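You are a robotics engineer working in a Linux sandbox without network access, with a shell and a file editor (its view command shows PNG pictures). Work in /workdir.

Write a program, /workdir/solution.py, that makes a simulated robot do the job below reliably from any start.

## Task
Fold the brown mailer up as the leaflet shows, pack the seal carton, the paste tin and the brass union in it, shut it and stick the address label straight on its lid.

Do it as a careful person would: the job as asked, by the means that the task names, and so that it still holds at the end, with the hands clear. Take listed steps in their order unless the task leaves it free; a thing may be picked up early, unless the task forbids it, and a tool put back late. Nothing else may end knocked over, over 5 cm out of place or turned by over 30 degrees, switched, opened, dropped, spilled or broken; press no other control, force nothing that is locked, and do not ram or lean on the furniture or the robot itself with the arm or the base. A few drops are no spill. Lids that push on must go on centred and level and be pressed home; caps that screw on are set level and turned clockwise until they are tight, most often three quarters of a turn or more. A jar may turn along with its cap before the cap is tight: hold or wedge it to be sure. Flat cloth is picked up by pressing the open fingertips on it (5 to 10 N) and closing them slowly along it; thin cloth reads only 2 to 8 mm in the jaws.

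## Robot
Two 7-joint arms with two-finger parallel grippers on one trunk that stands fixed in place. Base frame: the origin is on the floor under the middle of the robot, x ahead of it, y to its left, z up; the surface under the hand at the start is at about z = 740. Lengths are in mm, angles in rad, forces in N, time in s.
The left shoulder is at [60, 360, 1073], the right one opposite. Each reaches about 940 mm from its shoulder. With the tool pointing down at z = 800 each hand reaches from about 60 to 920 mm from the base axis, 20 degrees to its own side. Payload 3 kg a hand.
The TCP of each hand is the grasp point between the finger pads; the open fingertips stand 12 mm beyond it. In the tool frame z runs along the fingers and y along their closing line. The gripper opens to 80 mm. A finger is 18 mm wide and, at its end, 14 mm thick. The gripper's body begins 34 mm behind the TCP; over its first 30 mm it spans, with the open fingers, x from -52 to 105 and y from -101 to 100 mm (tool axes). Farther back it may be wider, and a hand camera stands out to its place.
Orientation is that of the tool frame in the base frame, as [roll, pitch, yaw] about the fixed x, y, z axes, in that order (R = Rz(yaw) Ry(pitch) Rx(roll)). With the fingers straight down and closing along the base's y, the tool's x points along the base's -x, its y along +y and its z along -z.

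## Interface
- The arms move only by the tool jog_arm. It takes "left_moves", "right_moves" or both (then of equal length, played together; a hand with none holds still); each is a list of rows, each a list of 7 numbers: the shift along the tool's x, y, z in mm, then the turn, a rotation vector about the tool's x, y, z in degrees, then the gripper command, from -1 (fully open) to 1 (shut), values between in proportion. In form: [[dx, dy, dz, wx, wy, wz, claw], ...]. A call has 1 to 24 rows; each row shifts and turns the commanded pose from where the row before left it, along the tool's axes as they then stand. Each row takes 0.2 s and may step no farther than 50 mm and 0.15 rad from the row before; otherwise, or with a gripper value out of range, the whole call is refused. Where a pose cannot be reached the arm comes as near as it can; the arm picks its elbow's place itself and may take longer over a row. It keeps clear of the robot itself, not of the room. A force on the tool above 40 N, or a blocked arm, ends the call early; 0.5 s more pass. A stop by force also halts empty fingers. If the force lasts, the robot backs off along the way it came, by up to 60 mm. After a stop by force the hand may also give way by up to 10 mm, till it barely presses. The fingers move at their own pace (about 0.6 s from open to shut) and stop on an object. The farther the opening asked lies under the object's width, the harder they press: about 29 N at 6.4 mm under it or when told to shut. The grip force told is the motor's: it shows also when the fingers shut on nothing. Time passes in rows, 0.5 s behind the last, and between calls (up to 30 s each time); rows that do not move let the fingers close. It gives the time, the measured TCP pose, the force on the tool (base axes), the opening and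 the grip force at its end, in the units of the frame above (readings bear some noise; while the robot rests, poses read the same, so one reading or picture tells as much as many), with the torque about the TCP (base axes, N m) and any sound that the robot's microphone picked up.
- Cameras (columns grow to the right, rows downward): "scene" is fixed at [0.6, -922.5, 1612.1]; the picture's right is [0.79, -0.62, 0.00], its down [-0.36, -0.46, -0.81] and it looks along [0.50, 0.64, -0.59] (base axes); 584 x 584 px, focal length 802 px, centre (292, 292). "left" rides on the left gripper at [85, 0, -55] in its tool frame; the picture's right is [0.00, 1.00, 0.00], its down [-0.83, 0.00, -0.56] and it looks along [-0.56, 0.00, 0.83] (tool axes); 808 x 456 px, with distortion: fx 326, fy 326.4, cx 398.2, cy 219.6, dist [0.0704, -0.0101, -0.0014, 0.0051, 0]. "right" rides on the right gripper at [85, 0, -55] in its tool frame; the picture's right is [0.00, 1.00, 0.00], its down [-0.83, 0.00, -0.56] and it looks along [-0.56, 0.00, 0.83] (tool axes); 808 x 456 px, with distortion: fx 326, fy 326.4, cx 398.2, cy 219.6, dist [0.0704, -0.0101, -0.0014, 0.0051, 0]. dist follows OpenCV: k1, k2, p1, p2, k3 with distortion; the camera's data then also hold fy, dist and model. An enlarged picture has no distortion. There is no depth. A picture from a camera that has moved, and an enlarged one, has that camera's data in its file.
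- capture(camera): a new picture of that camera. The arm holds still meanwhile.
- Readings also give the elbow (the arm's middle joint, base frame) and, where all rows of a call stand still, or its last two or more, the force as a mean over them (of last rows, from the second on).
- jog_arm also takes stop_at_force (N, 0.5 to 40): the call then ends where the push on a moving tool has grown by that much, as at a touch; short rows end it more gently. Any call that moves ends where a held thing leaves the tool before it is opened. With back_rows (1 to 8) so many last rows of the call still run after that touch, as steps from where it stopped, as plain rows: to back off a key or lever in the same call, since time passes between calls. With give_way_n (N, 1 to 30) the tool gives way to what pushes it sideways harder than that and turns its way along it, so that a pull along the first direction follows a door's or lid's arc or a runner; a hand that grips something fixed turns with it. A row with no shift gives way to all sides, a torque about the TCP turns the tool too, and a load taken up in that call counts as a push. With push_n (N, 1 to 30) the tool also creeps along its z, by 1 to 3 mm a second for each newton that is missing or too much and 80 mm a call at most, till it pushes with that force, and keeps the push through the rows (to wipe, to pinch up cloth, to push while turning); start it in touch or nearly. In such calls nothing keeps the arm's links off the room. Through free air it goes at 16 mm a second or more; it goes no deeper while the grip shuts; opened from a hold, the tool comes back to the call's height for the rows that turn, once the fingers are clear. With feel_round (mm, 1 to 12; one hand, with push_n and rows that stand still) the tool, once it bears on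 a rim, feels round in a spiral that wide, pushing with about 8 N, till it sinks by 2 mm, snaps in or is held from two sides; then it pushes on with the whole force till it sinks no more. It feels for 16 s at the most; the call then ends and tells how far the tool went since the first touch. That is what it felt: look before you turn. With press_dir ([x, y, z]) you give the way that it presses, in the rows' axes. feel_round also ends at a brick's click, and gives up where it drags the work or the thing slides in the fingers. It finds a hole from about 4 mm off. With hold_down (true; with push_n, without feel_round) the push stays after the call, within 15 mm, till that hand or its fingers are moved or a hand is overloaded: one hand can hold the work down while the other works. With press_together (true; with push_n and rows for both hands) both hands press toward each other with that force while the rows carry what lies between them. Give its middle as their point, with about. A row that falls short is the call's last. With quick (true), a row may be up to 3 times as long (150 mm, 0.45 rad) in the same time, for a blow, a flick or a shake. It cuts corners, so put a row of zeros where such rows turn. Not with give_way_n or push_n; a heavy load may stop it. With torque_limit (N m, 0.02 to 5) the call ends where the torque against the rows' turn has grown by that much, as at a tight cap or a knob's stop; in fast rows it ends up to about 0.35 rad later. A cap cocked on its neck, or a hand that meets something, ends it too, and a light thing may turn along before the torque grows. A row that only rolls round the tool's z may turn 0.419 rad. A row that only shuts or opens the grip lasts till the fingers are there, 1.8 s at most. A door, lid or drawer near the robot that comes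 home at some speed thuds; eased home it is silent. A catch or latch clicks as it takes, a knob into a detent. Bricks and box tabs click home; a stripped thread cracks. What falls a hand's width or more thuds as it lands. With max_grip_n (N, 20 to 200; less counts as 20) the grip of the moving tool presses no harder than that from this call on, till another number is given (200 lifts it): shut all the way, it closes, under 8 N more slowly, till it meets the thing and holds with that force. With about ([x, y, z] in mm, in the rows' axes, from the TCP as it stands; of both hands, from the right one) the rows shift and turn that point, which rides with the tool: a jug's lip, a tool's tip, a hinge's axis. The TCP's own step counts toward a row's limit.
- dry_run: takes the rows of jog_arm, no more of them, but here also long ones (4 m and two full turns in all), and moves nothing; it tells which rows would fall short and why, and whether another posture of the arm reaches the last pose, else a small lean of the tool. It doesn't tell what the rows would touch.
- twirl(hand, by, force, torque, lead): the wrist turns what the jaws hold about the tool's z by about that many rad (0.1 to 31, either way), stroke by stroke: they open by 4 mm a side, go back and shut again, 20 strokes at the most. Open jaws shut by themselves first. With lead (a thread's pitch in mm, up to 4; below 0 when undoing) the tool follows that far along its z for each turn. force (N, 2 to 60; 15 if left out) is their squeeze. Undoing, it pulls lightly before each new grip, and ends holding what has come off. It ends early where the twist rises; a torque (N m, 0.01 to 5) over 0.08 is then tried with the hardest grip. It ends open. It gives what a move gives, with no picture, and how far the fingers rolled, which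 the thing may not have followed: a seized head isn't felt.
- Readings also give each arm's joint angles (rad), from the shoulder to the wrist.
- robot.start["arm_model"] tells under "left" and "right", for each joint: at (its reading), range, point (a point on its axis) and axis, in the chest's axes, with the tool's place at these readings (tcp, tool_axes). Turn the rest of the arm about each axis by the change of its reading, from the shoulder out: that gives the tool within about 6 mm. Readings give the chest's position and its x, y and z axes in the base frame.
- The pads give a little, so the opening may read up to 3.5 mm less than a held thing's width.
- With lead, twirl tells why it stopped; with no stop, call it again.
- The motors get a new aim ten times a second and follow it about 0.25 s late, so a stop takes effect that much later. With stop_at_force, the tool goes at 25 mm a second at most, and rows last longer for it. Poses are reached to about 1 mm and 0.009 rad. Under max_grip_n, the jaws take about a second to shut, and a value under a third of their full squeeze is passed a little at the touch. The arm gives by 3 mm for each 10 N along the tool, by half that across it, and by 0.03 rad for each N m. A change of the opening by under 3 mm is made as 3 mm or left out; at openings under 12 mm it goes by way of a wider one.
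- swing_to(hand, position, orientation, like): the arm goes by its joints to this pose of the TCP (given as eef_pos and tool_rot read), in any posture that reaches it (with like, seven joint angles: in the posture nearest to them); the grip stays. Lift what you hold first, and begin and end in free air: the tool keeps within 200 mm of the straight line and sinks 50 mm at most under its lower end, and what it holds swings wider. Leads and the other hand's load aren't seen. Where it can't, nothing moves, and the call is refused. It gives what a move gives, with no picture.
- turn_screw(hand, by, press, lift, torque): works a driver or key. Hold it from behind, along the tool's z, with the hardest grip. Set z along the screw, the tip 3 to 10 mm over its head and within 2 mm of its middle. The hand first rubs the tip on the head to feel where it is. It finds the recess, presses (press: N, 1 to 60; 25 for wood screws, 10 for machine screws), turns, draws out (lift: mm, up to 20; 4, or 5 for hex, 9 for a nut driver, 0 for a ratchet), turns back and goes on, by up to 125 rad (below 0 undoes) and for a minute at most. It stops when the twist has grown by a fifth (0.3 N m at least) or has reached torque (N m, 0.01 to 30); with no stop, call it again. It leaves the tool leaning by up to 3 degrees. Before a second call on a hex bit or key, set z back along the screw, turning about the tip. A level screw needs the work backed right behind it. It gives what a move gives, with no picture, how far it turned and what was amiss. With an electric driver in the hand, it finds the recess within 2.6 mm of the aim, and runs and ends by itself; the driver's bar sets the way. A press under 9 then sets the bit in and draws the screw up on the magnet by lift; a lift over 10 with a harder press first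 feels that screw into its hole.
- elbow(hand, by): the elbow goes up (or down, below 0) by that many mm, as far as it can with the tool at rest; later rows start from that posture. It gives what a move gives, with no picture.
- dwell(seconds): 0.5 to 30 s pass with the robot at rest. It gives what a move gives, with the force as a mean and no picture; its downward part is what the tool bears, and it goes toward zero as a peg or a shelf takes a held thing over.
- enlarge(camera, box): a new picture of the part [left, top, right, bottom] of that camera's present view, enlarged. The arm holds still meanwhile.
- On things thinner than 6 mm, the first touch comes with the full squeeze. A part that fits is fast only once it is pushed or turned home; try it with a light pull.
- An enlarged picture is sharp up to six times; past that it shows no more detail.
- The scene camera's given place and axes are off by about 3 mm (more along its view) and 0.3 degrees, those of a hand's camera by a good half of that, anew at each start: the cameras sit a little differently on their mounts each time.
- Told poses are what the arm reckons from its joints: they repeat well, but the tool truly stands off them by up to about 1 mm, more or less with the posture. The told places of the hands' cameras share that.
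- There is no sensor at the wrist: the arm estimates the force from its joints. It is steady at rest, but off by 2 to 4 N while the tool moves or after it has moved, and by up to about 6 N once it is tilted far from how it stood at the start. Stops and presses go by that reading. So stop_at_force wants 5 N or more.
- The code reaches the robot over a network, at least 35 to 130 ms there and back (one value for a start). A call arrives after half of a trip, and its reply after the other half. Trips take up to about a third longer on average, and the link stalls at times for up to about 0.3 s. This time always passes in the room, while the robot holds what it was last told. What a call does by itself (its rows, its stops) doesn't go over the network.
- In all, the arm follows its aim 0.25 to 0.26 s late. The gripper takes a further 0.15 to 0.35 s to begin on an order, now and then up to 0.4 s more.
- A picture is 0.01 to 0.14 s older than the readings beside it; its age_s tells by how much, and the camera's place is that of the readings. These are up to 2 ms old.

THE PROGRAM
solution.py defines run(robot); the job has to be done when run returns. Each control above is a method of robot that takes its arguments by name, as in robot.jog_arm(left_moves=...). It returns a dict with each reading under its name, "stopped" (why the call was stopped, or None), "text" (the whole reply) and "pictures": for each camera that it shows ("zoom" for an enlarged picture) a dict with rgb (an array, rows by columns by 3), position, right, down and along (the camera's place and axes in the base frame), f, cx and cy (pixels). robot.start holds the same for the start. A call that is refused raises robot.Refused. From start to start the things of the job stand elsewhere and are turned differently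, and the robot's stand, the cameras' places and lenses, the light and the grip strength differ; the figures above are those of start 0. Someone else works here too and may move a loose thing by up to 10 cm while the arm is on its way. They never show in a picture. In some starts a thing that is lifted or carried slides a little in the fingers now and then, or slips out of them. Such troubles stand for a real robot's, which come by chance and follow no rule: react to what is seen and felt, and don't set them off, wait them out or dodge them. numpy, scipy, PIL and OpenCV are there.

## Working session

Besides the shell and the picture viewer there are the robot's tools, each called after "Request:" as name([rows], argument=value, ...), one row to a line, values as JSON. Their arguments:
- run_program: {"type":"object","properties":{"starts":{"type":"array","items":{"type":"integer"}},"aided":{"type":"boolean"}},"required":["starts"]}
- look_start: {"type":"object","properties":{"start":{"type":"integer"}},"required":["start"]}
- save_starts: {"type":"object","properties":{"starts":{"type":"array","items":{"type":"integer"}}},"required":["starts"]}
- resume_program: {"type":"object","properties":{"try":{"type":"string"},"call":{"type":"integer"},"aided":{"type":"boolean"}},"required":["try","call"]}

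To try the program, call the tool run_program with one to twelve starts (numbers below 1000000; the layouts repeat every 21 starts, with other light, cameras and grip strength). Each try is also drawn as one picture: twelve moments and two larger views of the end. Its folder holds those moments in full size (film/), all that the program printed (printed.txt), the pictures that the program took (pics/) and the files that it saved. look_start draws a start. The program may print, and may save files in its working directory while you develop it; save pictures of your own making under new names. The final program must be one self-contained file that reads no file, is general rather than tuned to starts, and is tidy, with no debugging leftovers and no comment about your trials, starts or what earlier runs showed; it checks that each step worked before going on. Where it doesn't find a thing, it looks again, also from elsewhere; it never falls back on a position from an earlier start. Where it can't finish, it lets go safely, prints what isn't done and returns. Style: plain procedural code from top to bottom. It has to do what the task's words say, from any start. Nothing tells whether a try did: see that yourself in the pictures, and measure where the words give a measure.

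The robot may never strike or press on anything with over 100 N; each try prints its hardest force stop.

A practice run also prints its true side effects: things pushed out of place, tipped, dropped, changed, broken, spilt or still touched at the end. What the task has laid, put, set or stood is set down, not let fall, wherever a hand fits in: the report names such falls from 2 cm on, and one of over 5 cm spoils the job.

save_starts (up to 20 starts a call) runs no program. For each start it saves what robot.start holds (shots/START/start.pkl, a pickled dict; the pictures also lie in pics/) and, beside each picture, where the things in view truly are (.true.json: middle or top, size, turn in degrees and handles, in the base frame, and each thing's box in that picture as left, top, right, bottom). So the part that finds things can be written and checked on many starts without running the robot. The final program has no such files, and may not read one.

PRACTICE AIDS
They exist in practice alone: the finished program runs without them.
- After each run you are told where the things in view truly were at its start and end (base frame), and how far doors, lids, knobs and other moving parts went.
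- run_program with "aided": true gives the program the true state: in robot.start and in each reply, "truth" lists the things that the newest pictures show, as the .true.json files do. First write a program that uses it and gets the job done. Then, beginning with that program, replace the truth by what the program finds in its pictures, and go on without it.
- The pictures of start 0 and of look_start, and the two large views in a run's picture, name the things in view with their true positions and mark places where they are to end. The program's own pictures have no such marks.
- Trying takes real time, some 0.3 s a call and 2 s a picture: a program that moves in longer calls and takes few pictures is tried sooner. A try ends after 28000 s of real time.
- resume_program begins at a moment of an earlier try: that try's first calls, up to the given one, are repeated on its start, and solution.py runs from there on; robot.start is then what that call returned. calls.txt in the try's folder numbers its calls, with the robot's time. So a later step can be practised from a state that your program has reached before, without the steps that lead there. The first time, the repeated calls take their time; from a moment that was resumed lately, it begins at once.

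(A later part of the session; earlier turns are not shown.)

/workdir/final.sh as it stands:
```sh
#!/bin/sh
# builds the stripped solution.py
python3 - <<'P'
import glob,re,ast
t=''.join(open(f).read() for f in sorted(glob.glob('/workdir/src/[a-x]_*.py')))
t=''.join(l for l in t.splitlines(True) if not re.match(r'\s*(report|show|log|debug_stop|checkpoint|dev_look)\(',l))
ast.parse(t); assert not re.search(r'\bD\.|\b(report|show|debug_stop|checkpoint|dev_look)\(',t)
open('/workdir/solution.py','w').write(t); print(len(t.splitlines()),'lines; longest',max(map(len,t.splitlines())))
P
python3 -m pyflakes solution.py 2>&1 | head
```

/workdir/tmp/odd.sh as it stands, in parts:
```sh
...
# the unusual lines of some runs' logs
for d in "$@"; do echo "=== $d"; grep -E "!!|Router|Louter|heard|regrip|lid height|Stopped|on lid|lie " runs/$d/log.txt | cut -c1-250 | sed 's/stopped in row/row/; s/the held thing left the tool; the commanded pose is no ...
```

Request:
run_program(starts=[3,5,8,9,10,11], aided=true)

```text
start 3: the program ran to its end; ended at 1299 s after 801 calls; force stops 0; side effects: none; picture: runs/087_start3/film.png
truly, at the start (base frame, mm): brown mailer middle [544.0, 76.0, 741.0], turned -105.0 degrees; seal carton middle [654.0, 337.0, 748.0], turned -101.0 degrees; brown mailer inside top [548.0, 75.0, 743.0], turned -105.0 degrees; paste tin middle [854.0, 174.0, 748.0], turned -145.0 degrees; brass union middle [805.0, 246.0, 748.0], turned 155.0 degrees; address label middle [738.0, -307.0, 815.0], turned -84.0 degrees; brown mailer left inner wall middle [593.0, 256.0, 741.0], turned to 0.0 degrees (shut 90.0, open 0.0); brown mailer left wall top middle [585.0, 225.0, 741.0], turned to 0.0 degrees (shut 90.0, open 0.0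); brown mailer left front ear middle [496.0, 207.0, 741.0], turned to -0.0 degrees (shut 90.0, open 0.0); brown mailer left outer wall middle [576.0, 194.0, 741.0], turned to -0.0 degrees (shut 90.0, open 0.0); brown mailer right inner wall middle [494.0, -104.0, 741.0], turned to 0.0 degrees (shut 90.0, open 0.0); brown mailer right wall top middle [503.0, -73.0, 741.0], turned to 0.0 degrees (shut 90.0, open 0.0); brown mailer right outer wall middle [511.0, -42.0, 741.0], turned to -0.0 degrees (shut 90.0, open 0.0); brown mailer left back ear middle [652.0, 164.0, 741.0], turned to 0.0 degrees (shut 90.0, open 0.0); brown mailer right back ear middle [592.0, -55.0, 741.0], turned to 0.0 degrees (shut 90.0, open 0.0); brown mailer right front ear middle [435.0, -12.0, 741.0], turned to -0.0 degrees (shut 90.0, open 0.0)
truly, at the end (base frame, mm): address label middle [563.0, 158.0, 799.0], turned -83.0 degrees; brown mailer right wall top middle [574.0, 70.0, 800.0], turned to 86.8 degrees (shut 90.0, open 0.0); brown mailer left wall top middle [552.0, 250.0, 800.0], turned to 89.7 degrees (shut 90.0, open 0.0); brown mailer right outer wall middle [574.0, 67.0, 771.0], turned to 89.5 degrees (shut 90.0, open 0.0); brown mailer right lid wing middle [574.0, 80.0, 776.0], turned to 93.8 degrees (shut 90.0, open 0.0); brown mailer left outer wall middle [552.0, 253.0, 771.0], turned to 89.5 degrees (shut 90.0, open 0.0); brown mailer right inner wall middle [573.0, 74.0, 771.0], turned to 92.5 degrees (shut 90.0, open 0.0); brown mailer left lid wing middle [554.0, 240.0, 776.0], turned to 93.4 degrees (shut 90.0, open 0.0); brown mailer left inner wall middle [553.0, 246.0, 771.0], turned to 89.6 degrees (shut 90.0, open 0.0); brown mailer lid middle [564.0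, 160.0, 797.0], turned to 91.5 degrees (shut 90.0, open 0.0); brown mailer back wall middle [616.0, 166.0, 771.0], turned to 91.0 degrees (shut 90.0, open 0.0); brown mailer front wall middle [510.0, 153.0, 770.0], turned to 89.4 degrees (shut 90.0, open 0.0); brown mailer tuck flap middle [513.0, 154.0, 769.0], turned to 88.0 degrees (shut 90.0, open 0.0); label feeder middle [784.0, -302.0, 777.0], turned -84.0 degrees
truly, parts that move: brown mailer left inner wall turns from 90 (shut) to 0 (open) degrees: 0 at the start, 0 to 108 on the way, 89.6 at the end; brown mailer left wall top turns from 90 (shut) to 0 (open) degrees: 0 at the start, 0 to 99.3 on the way, 89.7 at the end; brown mailer left front ear turns from 90 (shut) to 0 (open) degrees: -0 at the start, -0 to 162.3 on the way, 89.5 at the end; brown mailer left outer wall turns from 90 (shut) to 0 (open) degrees: -0 at the start, -0 to 90.5 on the way, 89.5 at the end; brown mailer right inner wall turns from 90 (shut) to 0 (open) degrees: 0 at the start, 0 to 116.1 on the way, 92.5 at the end; brown mailer right wall top turns from 90 (shut) to 0 (open) degrees: 0 at the start, -0.1 to 98.2 on the way, 86.8 at the end; brown mailer right outer wall turns from 90 (shut) to 0 (open) degrees: -0 at the start, -0.9 to 90.5 on the way, 89.5 at the end; brown mailer left back ear turns from 90 (shut) to 0 (open) degrees: 0 at the start, -17.2 to 155.6 on the way, 89.5 at the end
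The mailer is folded, packed, shut and labelled.

start 5: the program ran to its end; ended at 1264 s after 796 calls; force stops 0; side effects: none; picture: runs/087_start5/film.png
truly, at the start (base frame, mm): brown mailer middle [568.0, 37.0, 741.0], turned -88.0 degrees; seal carton middle [861.0, 227.0, 748.0], turned 61.0 degrees; brown mailer inside top [572.0, 37.0, 743.0], turned -88.0 degrees; paste tin middle [662.0, 410.0, 748.0], turned -124.0 degrees; brass union middle [528.0, 280.0, 748.0], turned 19.0 degrees; address label middle [795.0, -230.0, 815.0], turned -116.0 degrees; brown mailer right inner wall middle [574.0, -150.0, 741.0], turned to 0.0 degrees (shut 90.0, open 0.0); brown mailer right wall top middle [573.0, -118.0, 741.0], turned to 0.0 degrees (shut 90.0, open 0.0); brown mailer right back ear middle [653.0, -74.0, 741.0], turned to 0.0 degrees (shut 90.0, open 0.0); brown mailer right outer wall middle [572.0, -86.0, 741.0], turned to -0.0 degrees (shut 90.0, open 0.0); brown mailer left inner wall middle [561.0, 223.0, 741.0], turned to 0.0 degrees (shut 90.0, open 0.0); brown mailer left wall top middle [563.0, 192.0, 741.0], turned to 0.0 degrees (shut 90.0, open 0.0); brown mailer right lid wing middle [735.0, -61.0, 741.0], turned to 0.0 degrees (shut 90.0, open 0.0); brown mailer left front ear middle [483.0, 147.0, 741.0], turned to -0.0 degrees (shut 90.0, open 0.0); label feeder middle [836.0, -250.0, 777.0], turned -116.0 degrees; brown mailer left outer wall middle [564.0, 159.0, 741.0], turned to -0.0 degrees (shut 90.0, open 0.0)
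truly, at the end (base frame, mm): address label middle [556.0, 161.0, 799.0], turned -89.0 degrees; brown mailer left wall top middle [560.0, 250.0, 800.0], turned to 89.2 degrees (shut 90.0, open 0.0); brown mailer right wall top middle [561.0, 70.0, 800.0], turned to 88.9 degrees (shut 90.0, open 0.0); brown mailer left outer wall middle [560.0, 253.0, 771.0], turned to 89.5 degrees (shut 90.0, open 0.0); brown mailer left lid wing middle [561.0, 240.0, 776.0], turned to 94.7 degrees (shut 90.0, open 0.0); brown mailer left inner wall middle [560.0, 246.0, 771.0], turned to 90.0 degrees (shut 90.0, open 0.0); brown mailer right outer wall middle [561.0, 66.0, 771.0], turned to 89.5 degrees (shut 90.0, open 0.0); brown mailer right lid wing middle [562.0, 80.0, 776.0], turned to 96.7 degrees (shut 90.0, open 0.0); brown mailer right inner wall middle [561.0, 73.0, 771.0], turned to 90.4 degrees (shut 90.0, open 0.0); brown mailer lid middle [561.0, 160.0, 797.0], turned to 91.5 degrees (shut 90.0, open 0.0); brown mailer back wall middle [614.0, 160.0, 771.0], turned to 91.0 degrees (shut 90.0, open 0.0); brown mailer tuck flap middle [510.0, 159.0, 769.0], turned to 88.0 degrees (shut 90.0, open 0.0); brown mailer front wall middle [507.0, 159.0, 770.0], turned to 89.4 degrees (shut 90.0, open 0.0); label feeder middle [836.0, -250.0, 777.0], turned -116.0 degrees
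truly, parts that move: brown mailer right inner wall turns from 90 (shut) to 0 (open) degrees: 0 at the start, 0 to 117.9 on the way, 90.4 at the end; brown mailer right wall top turns from 90 (shut) to 0 (open) degrees: 0 at the start, -0.2 to 98.2 on the way, 88.9 at the end; brown mailer right back ear turns from 90 (shut) to 0 (open) degrees: 0 at the start, -19.6 to 155.1 on the way, 89.5 at the end; brown mailer right outer wall turns from 90 (shut) to 0 (open) degrees: -0 at the start, -1.3 to 90.5 on the way, 89.5 at the end; brown mailer left inner wall turns from 90 (shut) to 0 (open) degrees: 0 at the start, -0.1 to 119.2 on the way, 90 at the end; brown mailer left wall top turns from 90 (shut) to 0 (open) degrees: 0 at the start, -0.2 to 99.1 on the way, 89.2 at the end; brown mailer right lid wing turns from 90 (shut) to 0 (open) degrees: 0 at the start, 0 to 163.1 on the way, 96.7 at the end; brown mailer left front ear turns from 90 (shut) to 0 (open) degrees: -0 at the start, -0 to 161 on the way, 89.5 at the end
The mailer is folded, packed, shut and labelled.

start 8: the program ran to its end; ended at 1367 s after 825 calls; force stops 0; side effects: none; picture: runs/087_start8/film.png
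truly, at the start (base frame, mm): brown mailer middle [638.0, -94.0, 741.0], turned -121.0 degrees; seal carton middle [700.0, 271.0, 748.0], turned 43.0 degrees; brown mailer inside top [641.0, -96.0, 743.0], turned -121.0 degrees; paste tin middle [815.0, 213.0, 748.0], turned -7.0 degrees; brass union middle [708.0, 135.0, 748.0], turned -10.0 degrees; address label middle [595.0, -380.0, 815.0], turned -71.0 degrees; brown mailer right inner wall middle [543.0, -255.0, 741.0], turned to 0.0 degrees (shut 90.0, open 0.0); brown mailer right wall top middle [559.0, -227.0, 741.0], turned to 0.0 degrees (shut 90.0, open 0.0); brown mailer right outer wall middle [575.0, -199.0, 741.0], turned to -0.0 degrees (shut 90.0, open 0.0); brown mailer right front ear middle [510.0, -150.0, 741.0], turned to -0.0 degrees (shut 90.0, open 0.0); label feeder middle [639.0, -365.0, 777.0], turned -71.0 degrees; brown mailer right back ear middle [650.0, -233.0, 741.0], turned to 0.0 degrees (shut 90.0, open 0.0); brown mailer left front ear middle [626.0, 45.0, 741.0], turned to -0.0 degrees (shut 90.0, open 0.0); brown mailer left inner wall middle [733.0, 66.0, 741.0], turned to 0.0 degrees (shut 90.0, open 0.0); brown mailer left wall top middle [717.0, 39.0, 741.0], turned to 0.0 degrees (shut 90.0, open 0.0); brown mailer front wall middle [567.0, -52.0, 741.0], turned to 0.0 degrees (shut 90.0, open 0.0)
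truly, at the end (base frame, mm): address label middle [560.0, 155.0, 799.0], turned -86.0 degrees; brown mailer left wall top middle [555.0, 247.0, 799.0], turned to 91.0 degrees (shut 90.0, open 0.0); brown mailer right wall top middle [570.0, 67.0, 800.0], turned to 89.5 degrees (shut 90.0, open 0.0); brown mailer left outer wall middle [554.0, 250.0, 771.0], turned to 89.5 degrees (shut 90.0, open 0.0); brown mailer right outer wall middle [570.0, 64.0, 771.0], turned to 89.5 degrees (shut 90.0, open 0.0); brown mailer left lid wing middle [556.0, 237.0, 776.0], turned to 94.2 degrees (shut 90.0, open 0.0); brown mailer right lid wing middle [570.0, 77.0, 776.0], turned to 93.3 degrees (shut 90.0, open 0.0); brown mailer left inner wall middle [555.0, 243.0, 771.0], turned to 88.3 degrees (shut 90.0, open 0.0); brown mailer right inner wall middle [570.0, 71.0, 771.0], turned to 89.8 degrees (shut 90.0, open 0.0); brown mailer lid middle [563.0, 157.0, 797.0], turned to 91.5 degrees (shut 90.0, open 0.0); brown mailer back wall middle [615.0, 162.0, 771.0], turned to 91.0 degrees (shut 90.0, open 0.0); brown mailer front wall middle [509.0, 153.0, 770.0], turned to 89.4 degrees (shut 90.0, open 0.0); brown mailer tuck flap middle [512.0, 153.0, 769.0], turned to 88.0 degrees (shut 90.0, open 0.0); label feeder middle [639.0, -365.0, 777.0], turned -71.0 degrees
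truly, parts that move: brown mailer right inner wall turns from 90 (shut) to 0 (open) degrees: 0 at the start, 0 to 115.6 on the way, 89.8 at the end; brown mailer right wall top turns from 90 (shut) to 0 (open) degrees: 0 at the start, -0.1 to 98.9 on the way, 89.5 at the end; brown mailer right outer wall turns from 90 (shut) to 0 (open) degrees: -0 at the start, -0.8 to 90.6 on the way, 89.5 at the end; brown mailer right front ear turns from 90 (shut) to 0 (open) degrees: -0 at the start, -0 to 159.5 on the way, 89.5 at the end; brown mailer right back ear turns from 90 (shut) to 0 (open) degrees: 0 at the start, -18.5 to 152.9 on the way, 89.5 at the end; brown mailer left front ear turns from 90 (shut) to 0 (open) degrees: -0 at the start, -0 to 162.3 on the way, 89.5 at the end; brown mailer left inner wall turns from 90 (shut) to 0 (open) degrees: 0 at the start, 0 to 119.3 on the way, 88.3 at the end; brown mailer left wall top turns from 90 (shut) to 0 (open) degrees: 0 at the start, 0 to 99.2 on the way, 91 at the end
The mailer is folded, packed, shut and labelled.

start 9: the program ran to its end; ended at 1351 s after 864 calls; force stops 0; side effects: none; picture: runs/087_start9/film.png
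truly, at the start (base frame, mm): brown mailer middle [595.0, 60.0, 741.0], turned 150.0 degrees; seal carton middle [759.0, 226.0, 748.0], turned 19.0 degrees; brown mailer inside top [593.0, 57.0, 743.0], turned 150.0 degrees; paste tin middle [865.0, 26.0, 748.0], turned 10.0 degrees; brass union middle [829.0, 189.0, 748.0], turned -86.0 degrees; address label middle [689.0, -318.0, 815.0], turned -56.0 degrees; brown mailer right front ear middle [537.0, 187.0, 741.0], turned to -0.0 degrees (shut 90.0, open 0.0); brown mailer tuck flap middle [477.0, -149.0, 741.0], turned to -0.0 degrees (shut 90.0, open 0.0); brown mailer front wall middle [636.0, 132.0, 741.0], turned to 0.0 degrees (shut 90.0, open 0.0); brown mailer lid middle [515.0, -82.0, 741.0], turned to -0.0 degrees (shut 90.0, open 0.0); brown mailer right outer wall middle [489.0, 120.0, 741.0], turned to 0.0 degrees (shut 90.0, open 0.0); brown mailer left lid wing middle [604.0, -133.0, 741.0], turned to 0.0 degrees (shut 90.0, open 0.0); brown mailer right wall top middle [461.0, 136.0, 741.0], turned to -0.0 degrees (shut 90.0, open 0.0); brown mailer right inner wall middle [433.0, 152.0, 741.0], turned to -0.0 degrees (shut 90.0, open 0.0); brown mailer right lid wing middle [425.0, -32.0, 741.0], turned to 0.0 degrees (shut 90.0, open 0.0); brown mailer back wall middle [555.0, -12.0, 741.0], turned to -0.0 degrees (shut 90.0, open 0.0)
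truly, at the end (base frame, mm): address label middle [558.0, 161.0, 799.0], turned -87.0 degrees; brown mailer left wall top middle [552.0, 251.0, 800.0], turned to 87.6 degrees (shut 90.0, open 0.0); brown mailer right wall top middle [562.0, 71.0, 799.0], turned to 92.1 degrees (shut 90.0, open 0.0); brown mailer right outer wall middle [562.0, 68.0, 771.0], turned to 89.5 degrees (shut 90.0, open 0.0); brown mailer left outer wall middle [552.0, 254.0, 771.0], turned to 89.5 degrees (shut 90.0, open 0.0); brown mailer left lid wing middle [553.0, 242.0, 776.0], turned to 93.5 degrees (shut 90.0, open 0.0); brown mailer right lid wing middle [562.0, 81.0, 776.0], turned to 94.1 degrees (shut 90.0, open 0.0); brown mailer left inner wall middle [552.0, 247.0, 771.0], turned to 91.7 degrees (shut 90.0, open 0.0); brown mailer right inner wall middle [562.0, 75.0, 771.0], turned to 87.2 degrees (shut 90.0, open 0.0); brown mailer lid middle [557.0, 161.0, 797.0], turned to 91.5 degrees (shut 90.0, open 0.0); brown mailer back wall middle [610.0, 164.0, 771.0], turned to 91.0 degrees (shut 90.0, open 0.0); brown mailer tuck flap middle [506.0, 158.0, 769.0], turned to 88.0 degrees (shut 90.0, open 0.0); brown mailer front wall middle [503.0, 158.0, 770.0], turned to 89.4 degrees (shut 90.0, open 0.0); label feeder middle [727.0, -292.0, 777.0], turned -56.0 degrees
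truly, parts that move: brown mailer right front ear turns from 90 (shut) to 0 (open) degrees: -0 at the start, -0 to 160.5 on the way, 89.5 at the end; brown mailer tuck flap turns from 90 (shut) to 0 (open) degrees: -0 at the start, -0 to 116.6 on the way, 88 at the end; brown mailer front wall turns from 90 (shut) to 0 (open) degrees: 0 at the start, 0 to 116.9 on the way, 89.4 at the end; brown mailer lid turns from 90 (shut) to 0 (open) degrees: -0 at the start, -1.7 to 91.5 on the way, 91.5 at the end; brown mailer right outer wall turns from 90 (shut) to 0 (open) degrees: 0 at the start, -1.3 to 90.5 on the way, 89.5 at the end; brown mailer left lid wing turns from 90 (shut) to 0 (open) degrees: 0 at the start, 0 to 161.7 on the way, 93.5 at the end; brown mailer right wall top turns from 90 (shut) to 0 (open) degrees: -0 at the start, -0.2 to 99.1 on the way, 92.1 at the end; brown mailer right inner wall turns from 90 (shut) to 0 (open) degrees: -0 at the start, -0 to 108.1 on the way, 87.2 at the end
The mailer is folded, packed, shut and labelled.

start 10: the program ran to its end; ended at 1277 s after 816 calls; force stops 0; side effects: none; picture: runs/087_start10/film.png
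truly, at the start (base frame, mm): brown mailer middle [561.0, 15.0, 741.0], turned -114.0 degrees; seal carton middle [654.0, 296.0, 748.0], turned 70.0 degrees; brown mailer inside top [565.0, 13.0, 743.0], turned -114.0 degrees; paste tin middle [814.0, 349.0, 748.0], turned -37.0 degrees; brass union middle [809.0, 215.0, 748.0], turned -70.0 degrees; address label middle [630.0, -331.0, 815.0], turned -109.0 degrees; brown mailer right inner wall middle [486.0, -156.0, 741.0], turned to 0.0 degrees (shut 90.0, open 0.0); brown mailer right back ear middle [589.0, -122.0, 741.0], turned to 0.0 degrees (shut 90.0, open 0.0); brown mailer right wall top middle [498.0, -127.0, 741.0], turned to 0.0 degrees (shut 90.0, open 0.0); brown mailer left front ear middle [533.0, 151.0, 741.0], turned to -0.0 degrees (shut 90.0, open 0.0); brown mailer right outer wall middle [511.0, -97.0, 741.0], turned to -0.0 degrees (shut 90.0, open 0.0); brown mailer right lid wing middle [669.0, -146.0, 741.0], turned to 0.0 degrees (shut 90.0, open 0.0); brown mailer left inner wall middle [637.0, 185.0, 741.0], turned to 0.0 degrees (shut 90.0, open 0.0); brown mailer left wall top middle [624.0, 156.0, 741.0], turned to 0.0 degrees (shut 90.0, open 0.0); brown mailer left outer wall middle [611.0, 127.0, 741.0], turned to -0.0 degrees (shut 90.0, open 0.0); brown mailer right front ear middle [441.0, -56.0, 741.0], turned to -0.0 degrees (shut 90.0, open 0.0)
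truly, at the end (base frame, mm): address label middle [562.0, 158.0, 799.0], turned -86.0 degrees; brown mailer right wall top middle [571.0, 68.0, 800.0], turned to 87.8 degrees (shut 90.0, open 0.0); brown mailer left wall top middle [558.0, 248.0, 800.0], turned to 87.1 degrees (shut 90.0, open 0.0); brown mailer right outer wall middle [571.0, 65.0, 771.0], turned to 89.5 degrees (shut 90.0, open 0.0); brown mailer left outer wall middle [558.0, 252.0, 771.0], turned to 89.5 degrees (shut 90.0, open 0.0); brown mailer right lid wing middle [571.0, 79.0, 776.0], turned to 95.5 degrees (shut 90.0, open 0.0); brown mailer left lid wing middle [560.0, 238.0, 776.0], turned to 95.3 degrees (shut 90.0, open 0.0); brown mailer right inner wall middle [570.0, 72.0, 771.0], turned to 91.5 degrees (shut 90.0, open 0.0); brown mailer left inner wall middle [558.0, 245.0, 771.0], turned to 92.1 degrees (shut 90.0, open 0.0); brown mailer lid middle [565.0, 158.0, 797.0], turned to 91.5 degrees (shut 90.0, open 0.0); brown mailer back wall middle [617.0, 162.0, 771.0], turned to 91.0 degrees (shut 90.0, open 0.0); brown mailer front wall middle [511.0, 155.0, 770.0], turned to 89.4 degrees (shut 90.0, open 0.0); brown mailer tuck flap middle [514.0, 155.0, 769.0], turned to 88.0 degrees (shut 90.0, open 0.0); label feeder middle [673.0, -346.0, 777.0], turned -109.0 degrees
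truly, parts that move: brown mailer right inner wall turns from 90 (shut) to 0 (open) degrees: 0 at the start, 0 to 118.6 on the way, 91.5 at the end; brown mailer right back ear turns from 90 (shut) to 0 (open) degrees: 0 at the start, -21.2 to 160 on the way, 89.5 at the end; brown mailer right wall top turns from 90 (shut) to 0 (open) degrees: 0 at the start, -0.2 to 99.1 on the way, 87.8 at the end; brown mailer left front ear turns from 90 (shut) to 0 (open) degrees: -0 at the start, -0 to 162.4 on the way, 89.5 at the end; brown mailer right outer wall turns from 90 (shut) to 0 (open) degrees: -0 at the start, -0.4 to 90.6 on the way, 89.5 at the end; brown mailer right lid wing turns from 90 (shut) to 0 (open) degrees: 0 at the start, 0 to 161.6 on the way, 95.5 at the end; brown mailer left inner wall turns from 90 (shut) to 0 (open) degrees: 0 at the start, 0 to 118.2 on the way, 92.1 at the end; brown mailer left wall top turns from 90 (shut) to 0 (open) degrees: 0 at the start, -0.1 to 99.1 on the way, 87.1 at the end
The mailer is folded, packed, shut and labelled.

start 11: the program ran to its end; ended at 1227 s after 778 calls; force stops 0; side effects: none; picture: runs/087_start11/film.png
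truly, at the start (base frame, mm): brown mailer middle [538.0, 94.0, 741.0], turned -86.0 degrees; seal carton middle [580.0, 430.0, 748.0], turned -68.0 degrees; brown mailer inside top [542.0, 95.0, 743.0], turned -86.0 degrees; paste tin middle [858.0, 345.0, 748.0], turned 110.0 degrees; brass union middle [614.0, 277.0, 748.0], turned -109.0 degrees; address label middle [760.0, -157.0, 815.0], turned -71.0 degrees; brown mailer left inner wall middle [524.0, 280.0, 741.0], turned to 0.0 degrees (shut 90.0, open 0.0); brown mailer left wall top middle [526.0, 249.0, 741.0], turned to 0.0 degrees (shut 90.0, open 0.0); brown mailer left front ear middle [448.0, 201.0, 741.0], turned to -0.0 degrees (shut 90.0, open 0.0); brown mailer left outer wall middle [529.0, 216.0, 741.0], turned to -0.0 degrees (shut 90.0, open 0.0); brown mailer left back ear middle [610.0, 214.0, 741.0], turned to 0.0 degrees (shut 90.0, open 0.0); brown mailer right inner wall middle [552.0, -92.0, 741.0], turned to 0.0 degrees (shut 90.0, open 0.0); brown mailer right wall top middle [550.0, -60.0, 741.0], turned to 0.0 degrees (shut 90.0, open 0.0); brown mailer front wall middle [456.0, 88.0, 741.0], turned to 0.0 degrees (shut 90.0, open 0.0); brown mailer right outer wall middle [547.0, -28.0, 741.0], turned to -0.0 degrees (shut 90.0, open 0.0); brown mailer right back ear middle [628.0, -13.0, 741.0], turned to 0.0 degrees (shut 90.0, open 0.0)
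truly, at the end (base frame, mm): address label middle [563.0, 162.0, 799.0], turned -87.0 degrees; brown mailer right wall top middle [571.0, 74.0, 799.0], turned to 90.9 degrees (shut 90.0, open 0.0); brown mailer left wall top middle [560.0, 254.0, 799.0], turned to 92.1 degrees (shut 90.0, open 0.0); brown mailer right outer wall middle [571.0, 70.0, 771.0], turned to 89.5 degrees (shut 90.0, open 0.0); brown mailer left outer wall middle [560.0, 257.0, 771.0], turned to 89.5 degrees (shut 90.0, open 0.0); brown mailer right lid wing middle [571.0, 83.0, 776.0], turned to 92.6 degrees (shut 90.0, open 0.0); brown mailer left lid wing middle [562.0, 244.0, 776.0], turned to 95.2 degrees (shut 90.0, open 0.0); brown mailer right inner wall middle [571.0, 78.0, 771.0], turned to 88.4 degrees (shut 90.0, open 0.0); brown mailer left inner wall middle [561.0, 250.0, 771.0], turned to 87.2 degrees (shut 90.0, open 0.0); brown mailer lid middle [566.0, 164.0, 797.0], turned to 91.5 degrees (shut 90.0, open 0.0); brown mailer back wall middle [618.0, 167.0, 771.0], turned to 91.0 degrees (shut 90.0, open 0.0); brown mailer front wall middle [512.0, 161.0, 770.0], turned to 89.4 degrees (shut 90.0, open 0.0); brown mailer tuck flap middle [515.0, 161.0, 769.0], turned to 88.0 degrees (shut 90.0, open 0.0); label feeder middle [804.0, -142.0, 777.0], turned -71.0 degrees
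truly, parts that move: brown mailer left inner wall turns from 90 (shut) to 0 (open) degrees: 0 at the start, 0 to 105 on the way, 87.2 at the end; brown mailer left wall top turns from 90 (shut) to 0 (open) degrees: 0 at the start, -0.1 to 99.3 on the way, 92.1 at the end; brown mailer left front ear turns from 90 (shut) to 0 (open) degrees: -0 at the start, -0 to 159 on the way, 89.5 at the end; brown mailer left outer wall turns from 90 (shut) to 0 (open) degrees: -0 at the start, -0 to 90.5 on the way, 89.5 at the end; brown mailer left back ear turns from 90 (shut) to 0 (open) degrees: 0 at the start, -21.8 to 157.9 on the way, 89.5 at the end; brown mailer right inner wall turns from 90 (shut) to 0 (open) degrees: 0 at the start, 0 to 115.6 on the way, 88.4 at the end; brown mailer right wall top turns from 90 (shut) to 0 (open) degrees: 0 at the start, -0.1 to 98.9 on the way, 90.9 at the end; brown mailer front wall turns from 90 (shut) to 0 (open) degrees: 0 at the start, 0 to 116.9 on the way, 89.4 at the end
The mailer is folded, packed, shut and labelled.
```

```bash
cd /workdir; rm -rf src_083; cp -r src src_087; for s in 3 5 8 9 10 11; do echo "== $s"; grep -E "!!|rocked|pushed|heard|regrip|packed.*carton|on lid" runs/087_start$s/log.txt | cut -c1-200 | sed 's/stopped in row/row/; s/the held thing left the tool; the commanded pose is now[a-z ]*err/LEFT/; s/\[\] \[.*//' | tr '\n' ';' ; echo; done; cat start0/*.txt 2>/dev/null | head -5; ls start0 start0/pics
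```

```text
== 3
  !! right t=626 row 4 (right hand): LEFT [-0.3  1.5 -0.2] ;    heard: click, click;  rocked t=632 11.8;  !! left t=719 row 2 (left hand): LEFT [-0.3  0.6  1.3] ;    heard: click, click;  rocked t=730 12.0;  packed t=868 {'brass union': 22, 'seal carton': -32, 'paste tin': 37} {'brass union': -30, 'seal carton': -7, 'paste tin': 9};  on lid t=1238 [ 1.5  1.3 -1.2] 0.86 [ 0.4  0.9 59. ] 0.0;  on lid t=1298 [1.6 1.8 0.3] 0.85 [-0.   1.5 59. ] 0.0;
== 5
    heard: click, click;  rocked t=582 11.5;  !! left t=668 row 3 (left hand): LEFT [0.  0.  0.9] ;  rocked t=676 11.5;    heard: click, click;  rocked t=680 11.5;  !! left t=731 row 5 (left hand): LEFT [16.3 39.  -2. ] ;  !! left t=732 row 5 (left hand): the force on the tool changed by as much as was asked; the c err [ 1.   0.4 13.7] ;  packed t=848 {'brass union': 21, 'paste tin': 35, 'seal carton': -34} {'brass union': -28, 'paste tin': 10, 'seal carton': -6};  on lid t=1204 [-2.  -2.6 -0.1] 0.85 [-1.9 -3.6 59. ] 0.0;  on lid t=1262 [-2.3 -2.8  0.3] 0.85 [-2.2 -4.  59. ] 1.0;
== 8
    heard: click, click;  rocked t=681 11.8;  !! left t=773 row 3 (left hand): LEFT [ 0.5 -0.2  1.6] ;  !! left t=776 row 4 (left hand): LEFT [1.4 2.7 2.1] ;    heard: click, click;  rocked t=782 11.9;  packed t=923 {'seal carton': -34, 'paste tin': 34, 'brass union': 20} {'seal carton': -8, 'paste tin': 8, 'brass union': -31};  on lid t=1302 [ 1.1 -0.1 -1.1] 0.85 [ 0.9 -0.4 59. ] -1.0;  on lid t=1366 [ 1.4 -0.2 -0. ] 0.84 [ 1.4  0.  59. ] -1.0;
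== 9
    heard: click, click;  rocked t=710 11.7;    heard: click, click;  rocked t=803 11.8;  packed t=933 {'brass union': 21, 'seal carton': -35, 'paste tin': 33} {'brass union': -29, 'seal carton': -8, 'paste tin': 9};  on lid t=1291 [-0.3  1.8 -2.4] 0.8 [ 0.6  2.1 59. ] 0.0;  on lid t=1350 [-0.3  1.8 -0.6] 0.82 [-0.1  3.  59. ] 0.0;
== 10
  !! right t=630 row 3 (right hand): LEFT [0.4 2.7 1.8] ;    heard: click, click;  rocked t=634 12.0;  !! left t=716 row 2 (left hand): LEFT [-1.1 -0.3  0.5] ;    heard: click, click;  rocked t=726 11.5;  packed t=858 {'seal carton': -35, 'brass union': 20, 'paste tin': 34} {'seal carton': -6, 'brass union': -27, 'paste tin': 11};  on lid t=1219 [-0.8 -1.  -0.4] 0.9 [-0.8 -2.5 59. ] 0.0;  on lid t=1276 [-0.8 -0.8 -0.7] 0.89 [-1.  -2.5 59. ] 0.0;
== 11
    heard: click, click;  rocked t=580 12.1;    heard: click, click;  rocked t=672 11.9;  packed t=802 {'brass union': 19, 'paste tin': 34, 'seal carton': -37} {'brass union': -29, 'paste tin': 11, 'seal carton': -3};  on lid t=1167 [ 0.8 -0.8 -0.3] 0.89 [ 1.  -0.9 59. ] 0.0;  on lid t=1225 [ 1.  -0.6 -0.3] 0.88 [ 1.8 -0.9 59. ] 0.0;
start0:
pics

start0/pics:
000_left.json
000_left.png
000_right.json
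000_right.png
000_scene.json
000_scene.png
```

View /workdir/runs/087_start9/film.png

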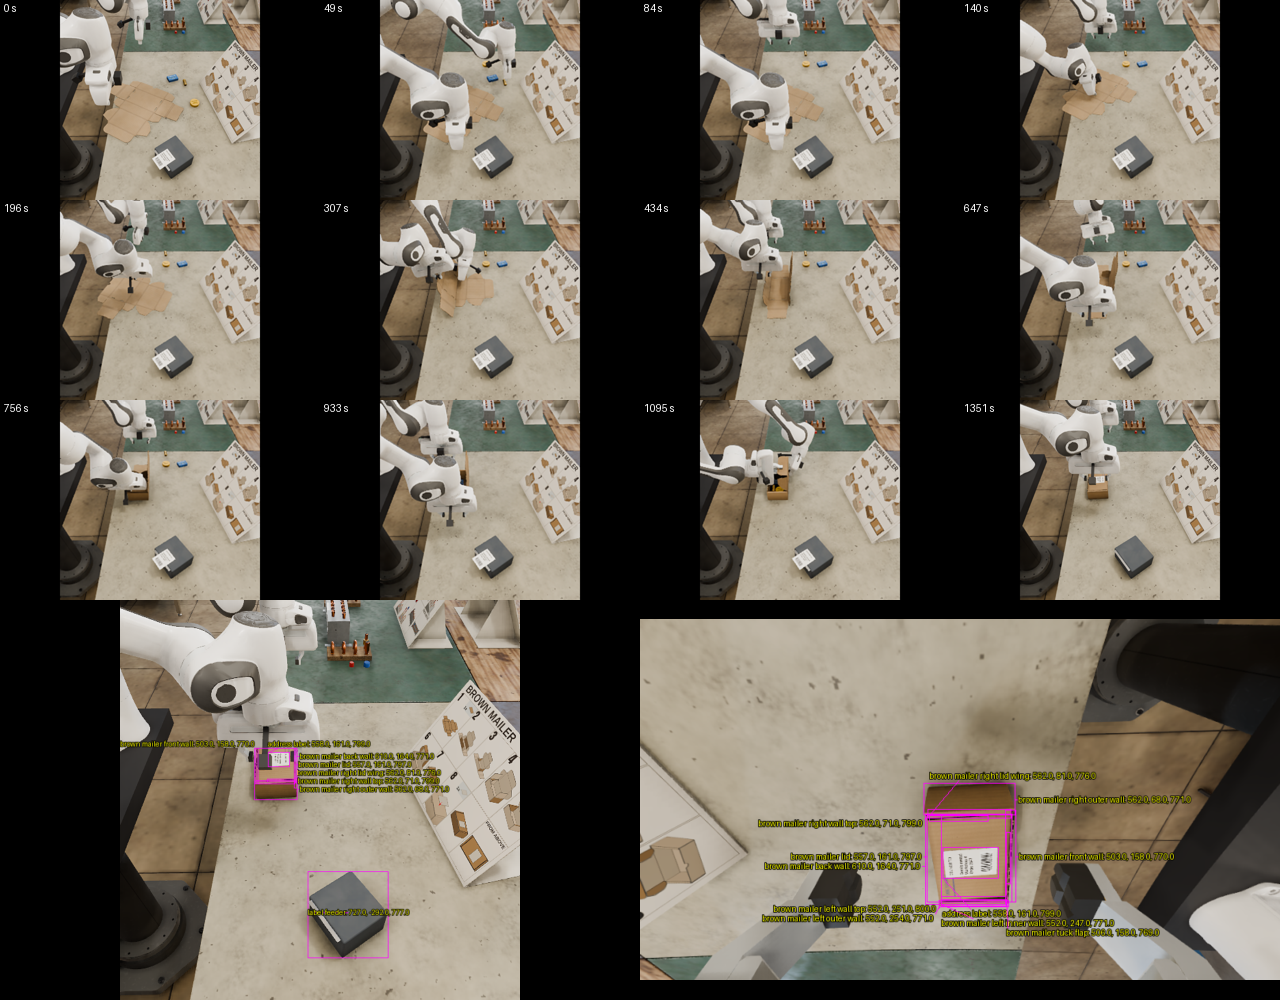

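```bash
cd /workdir; ./final.sh 2>&1 | head -1; cp solution.py tmp/final_088.py
```

```text
1529 lines; longest 125
```

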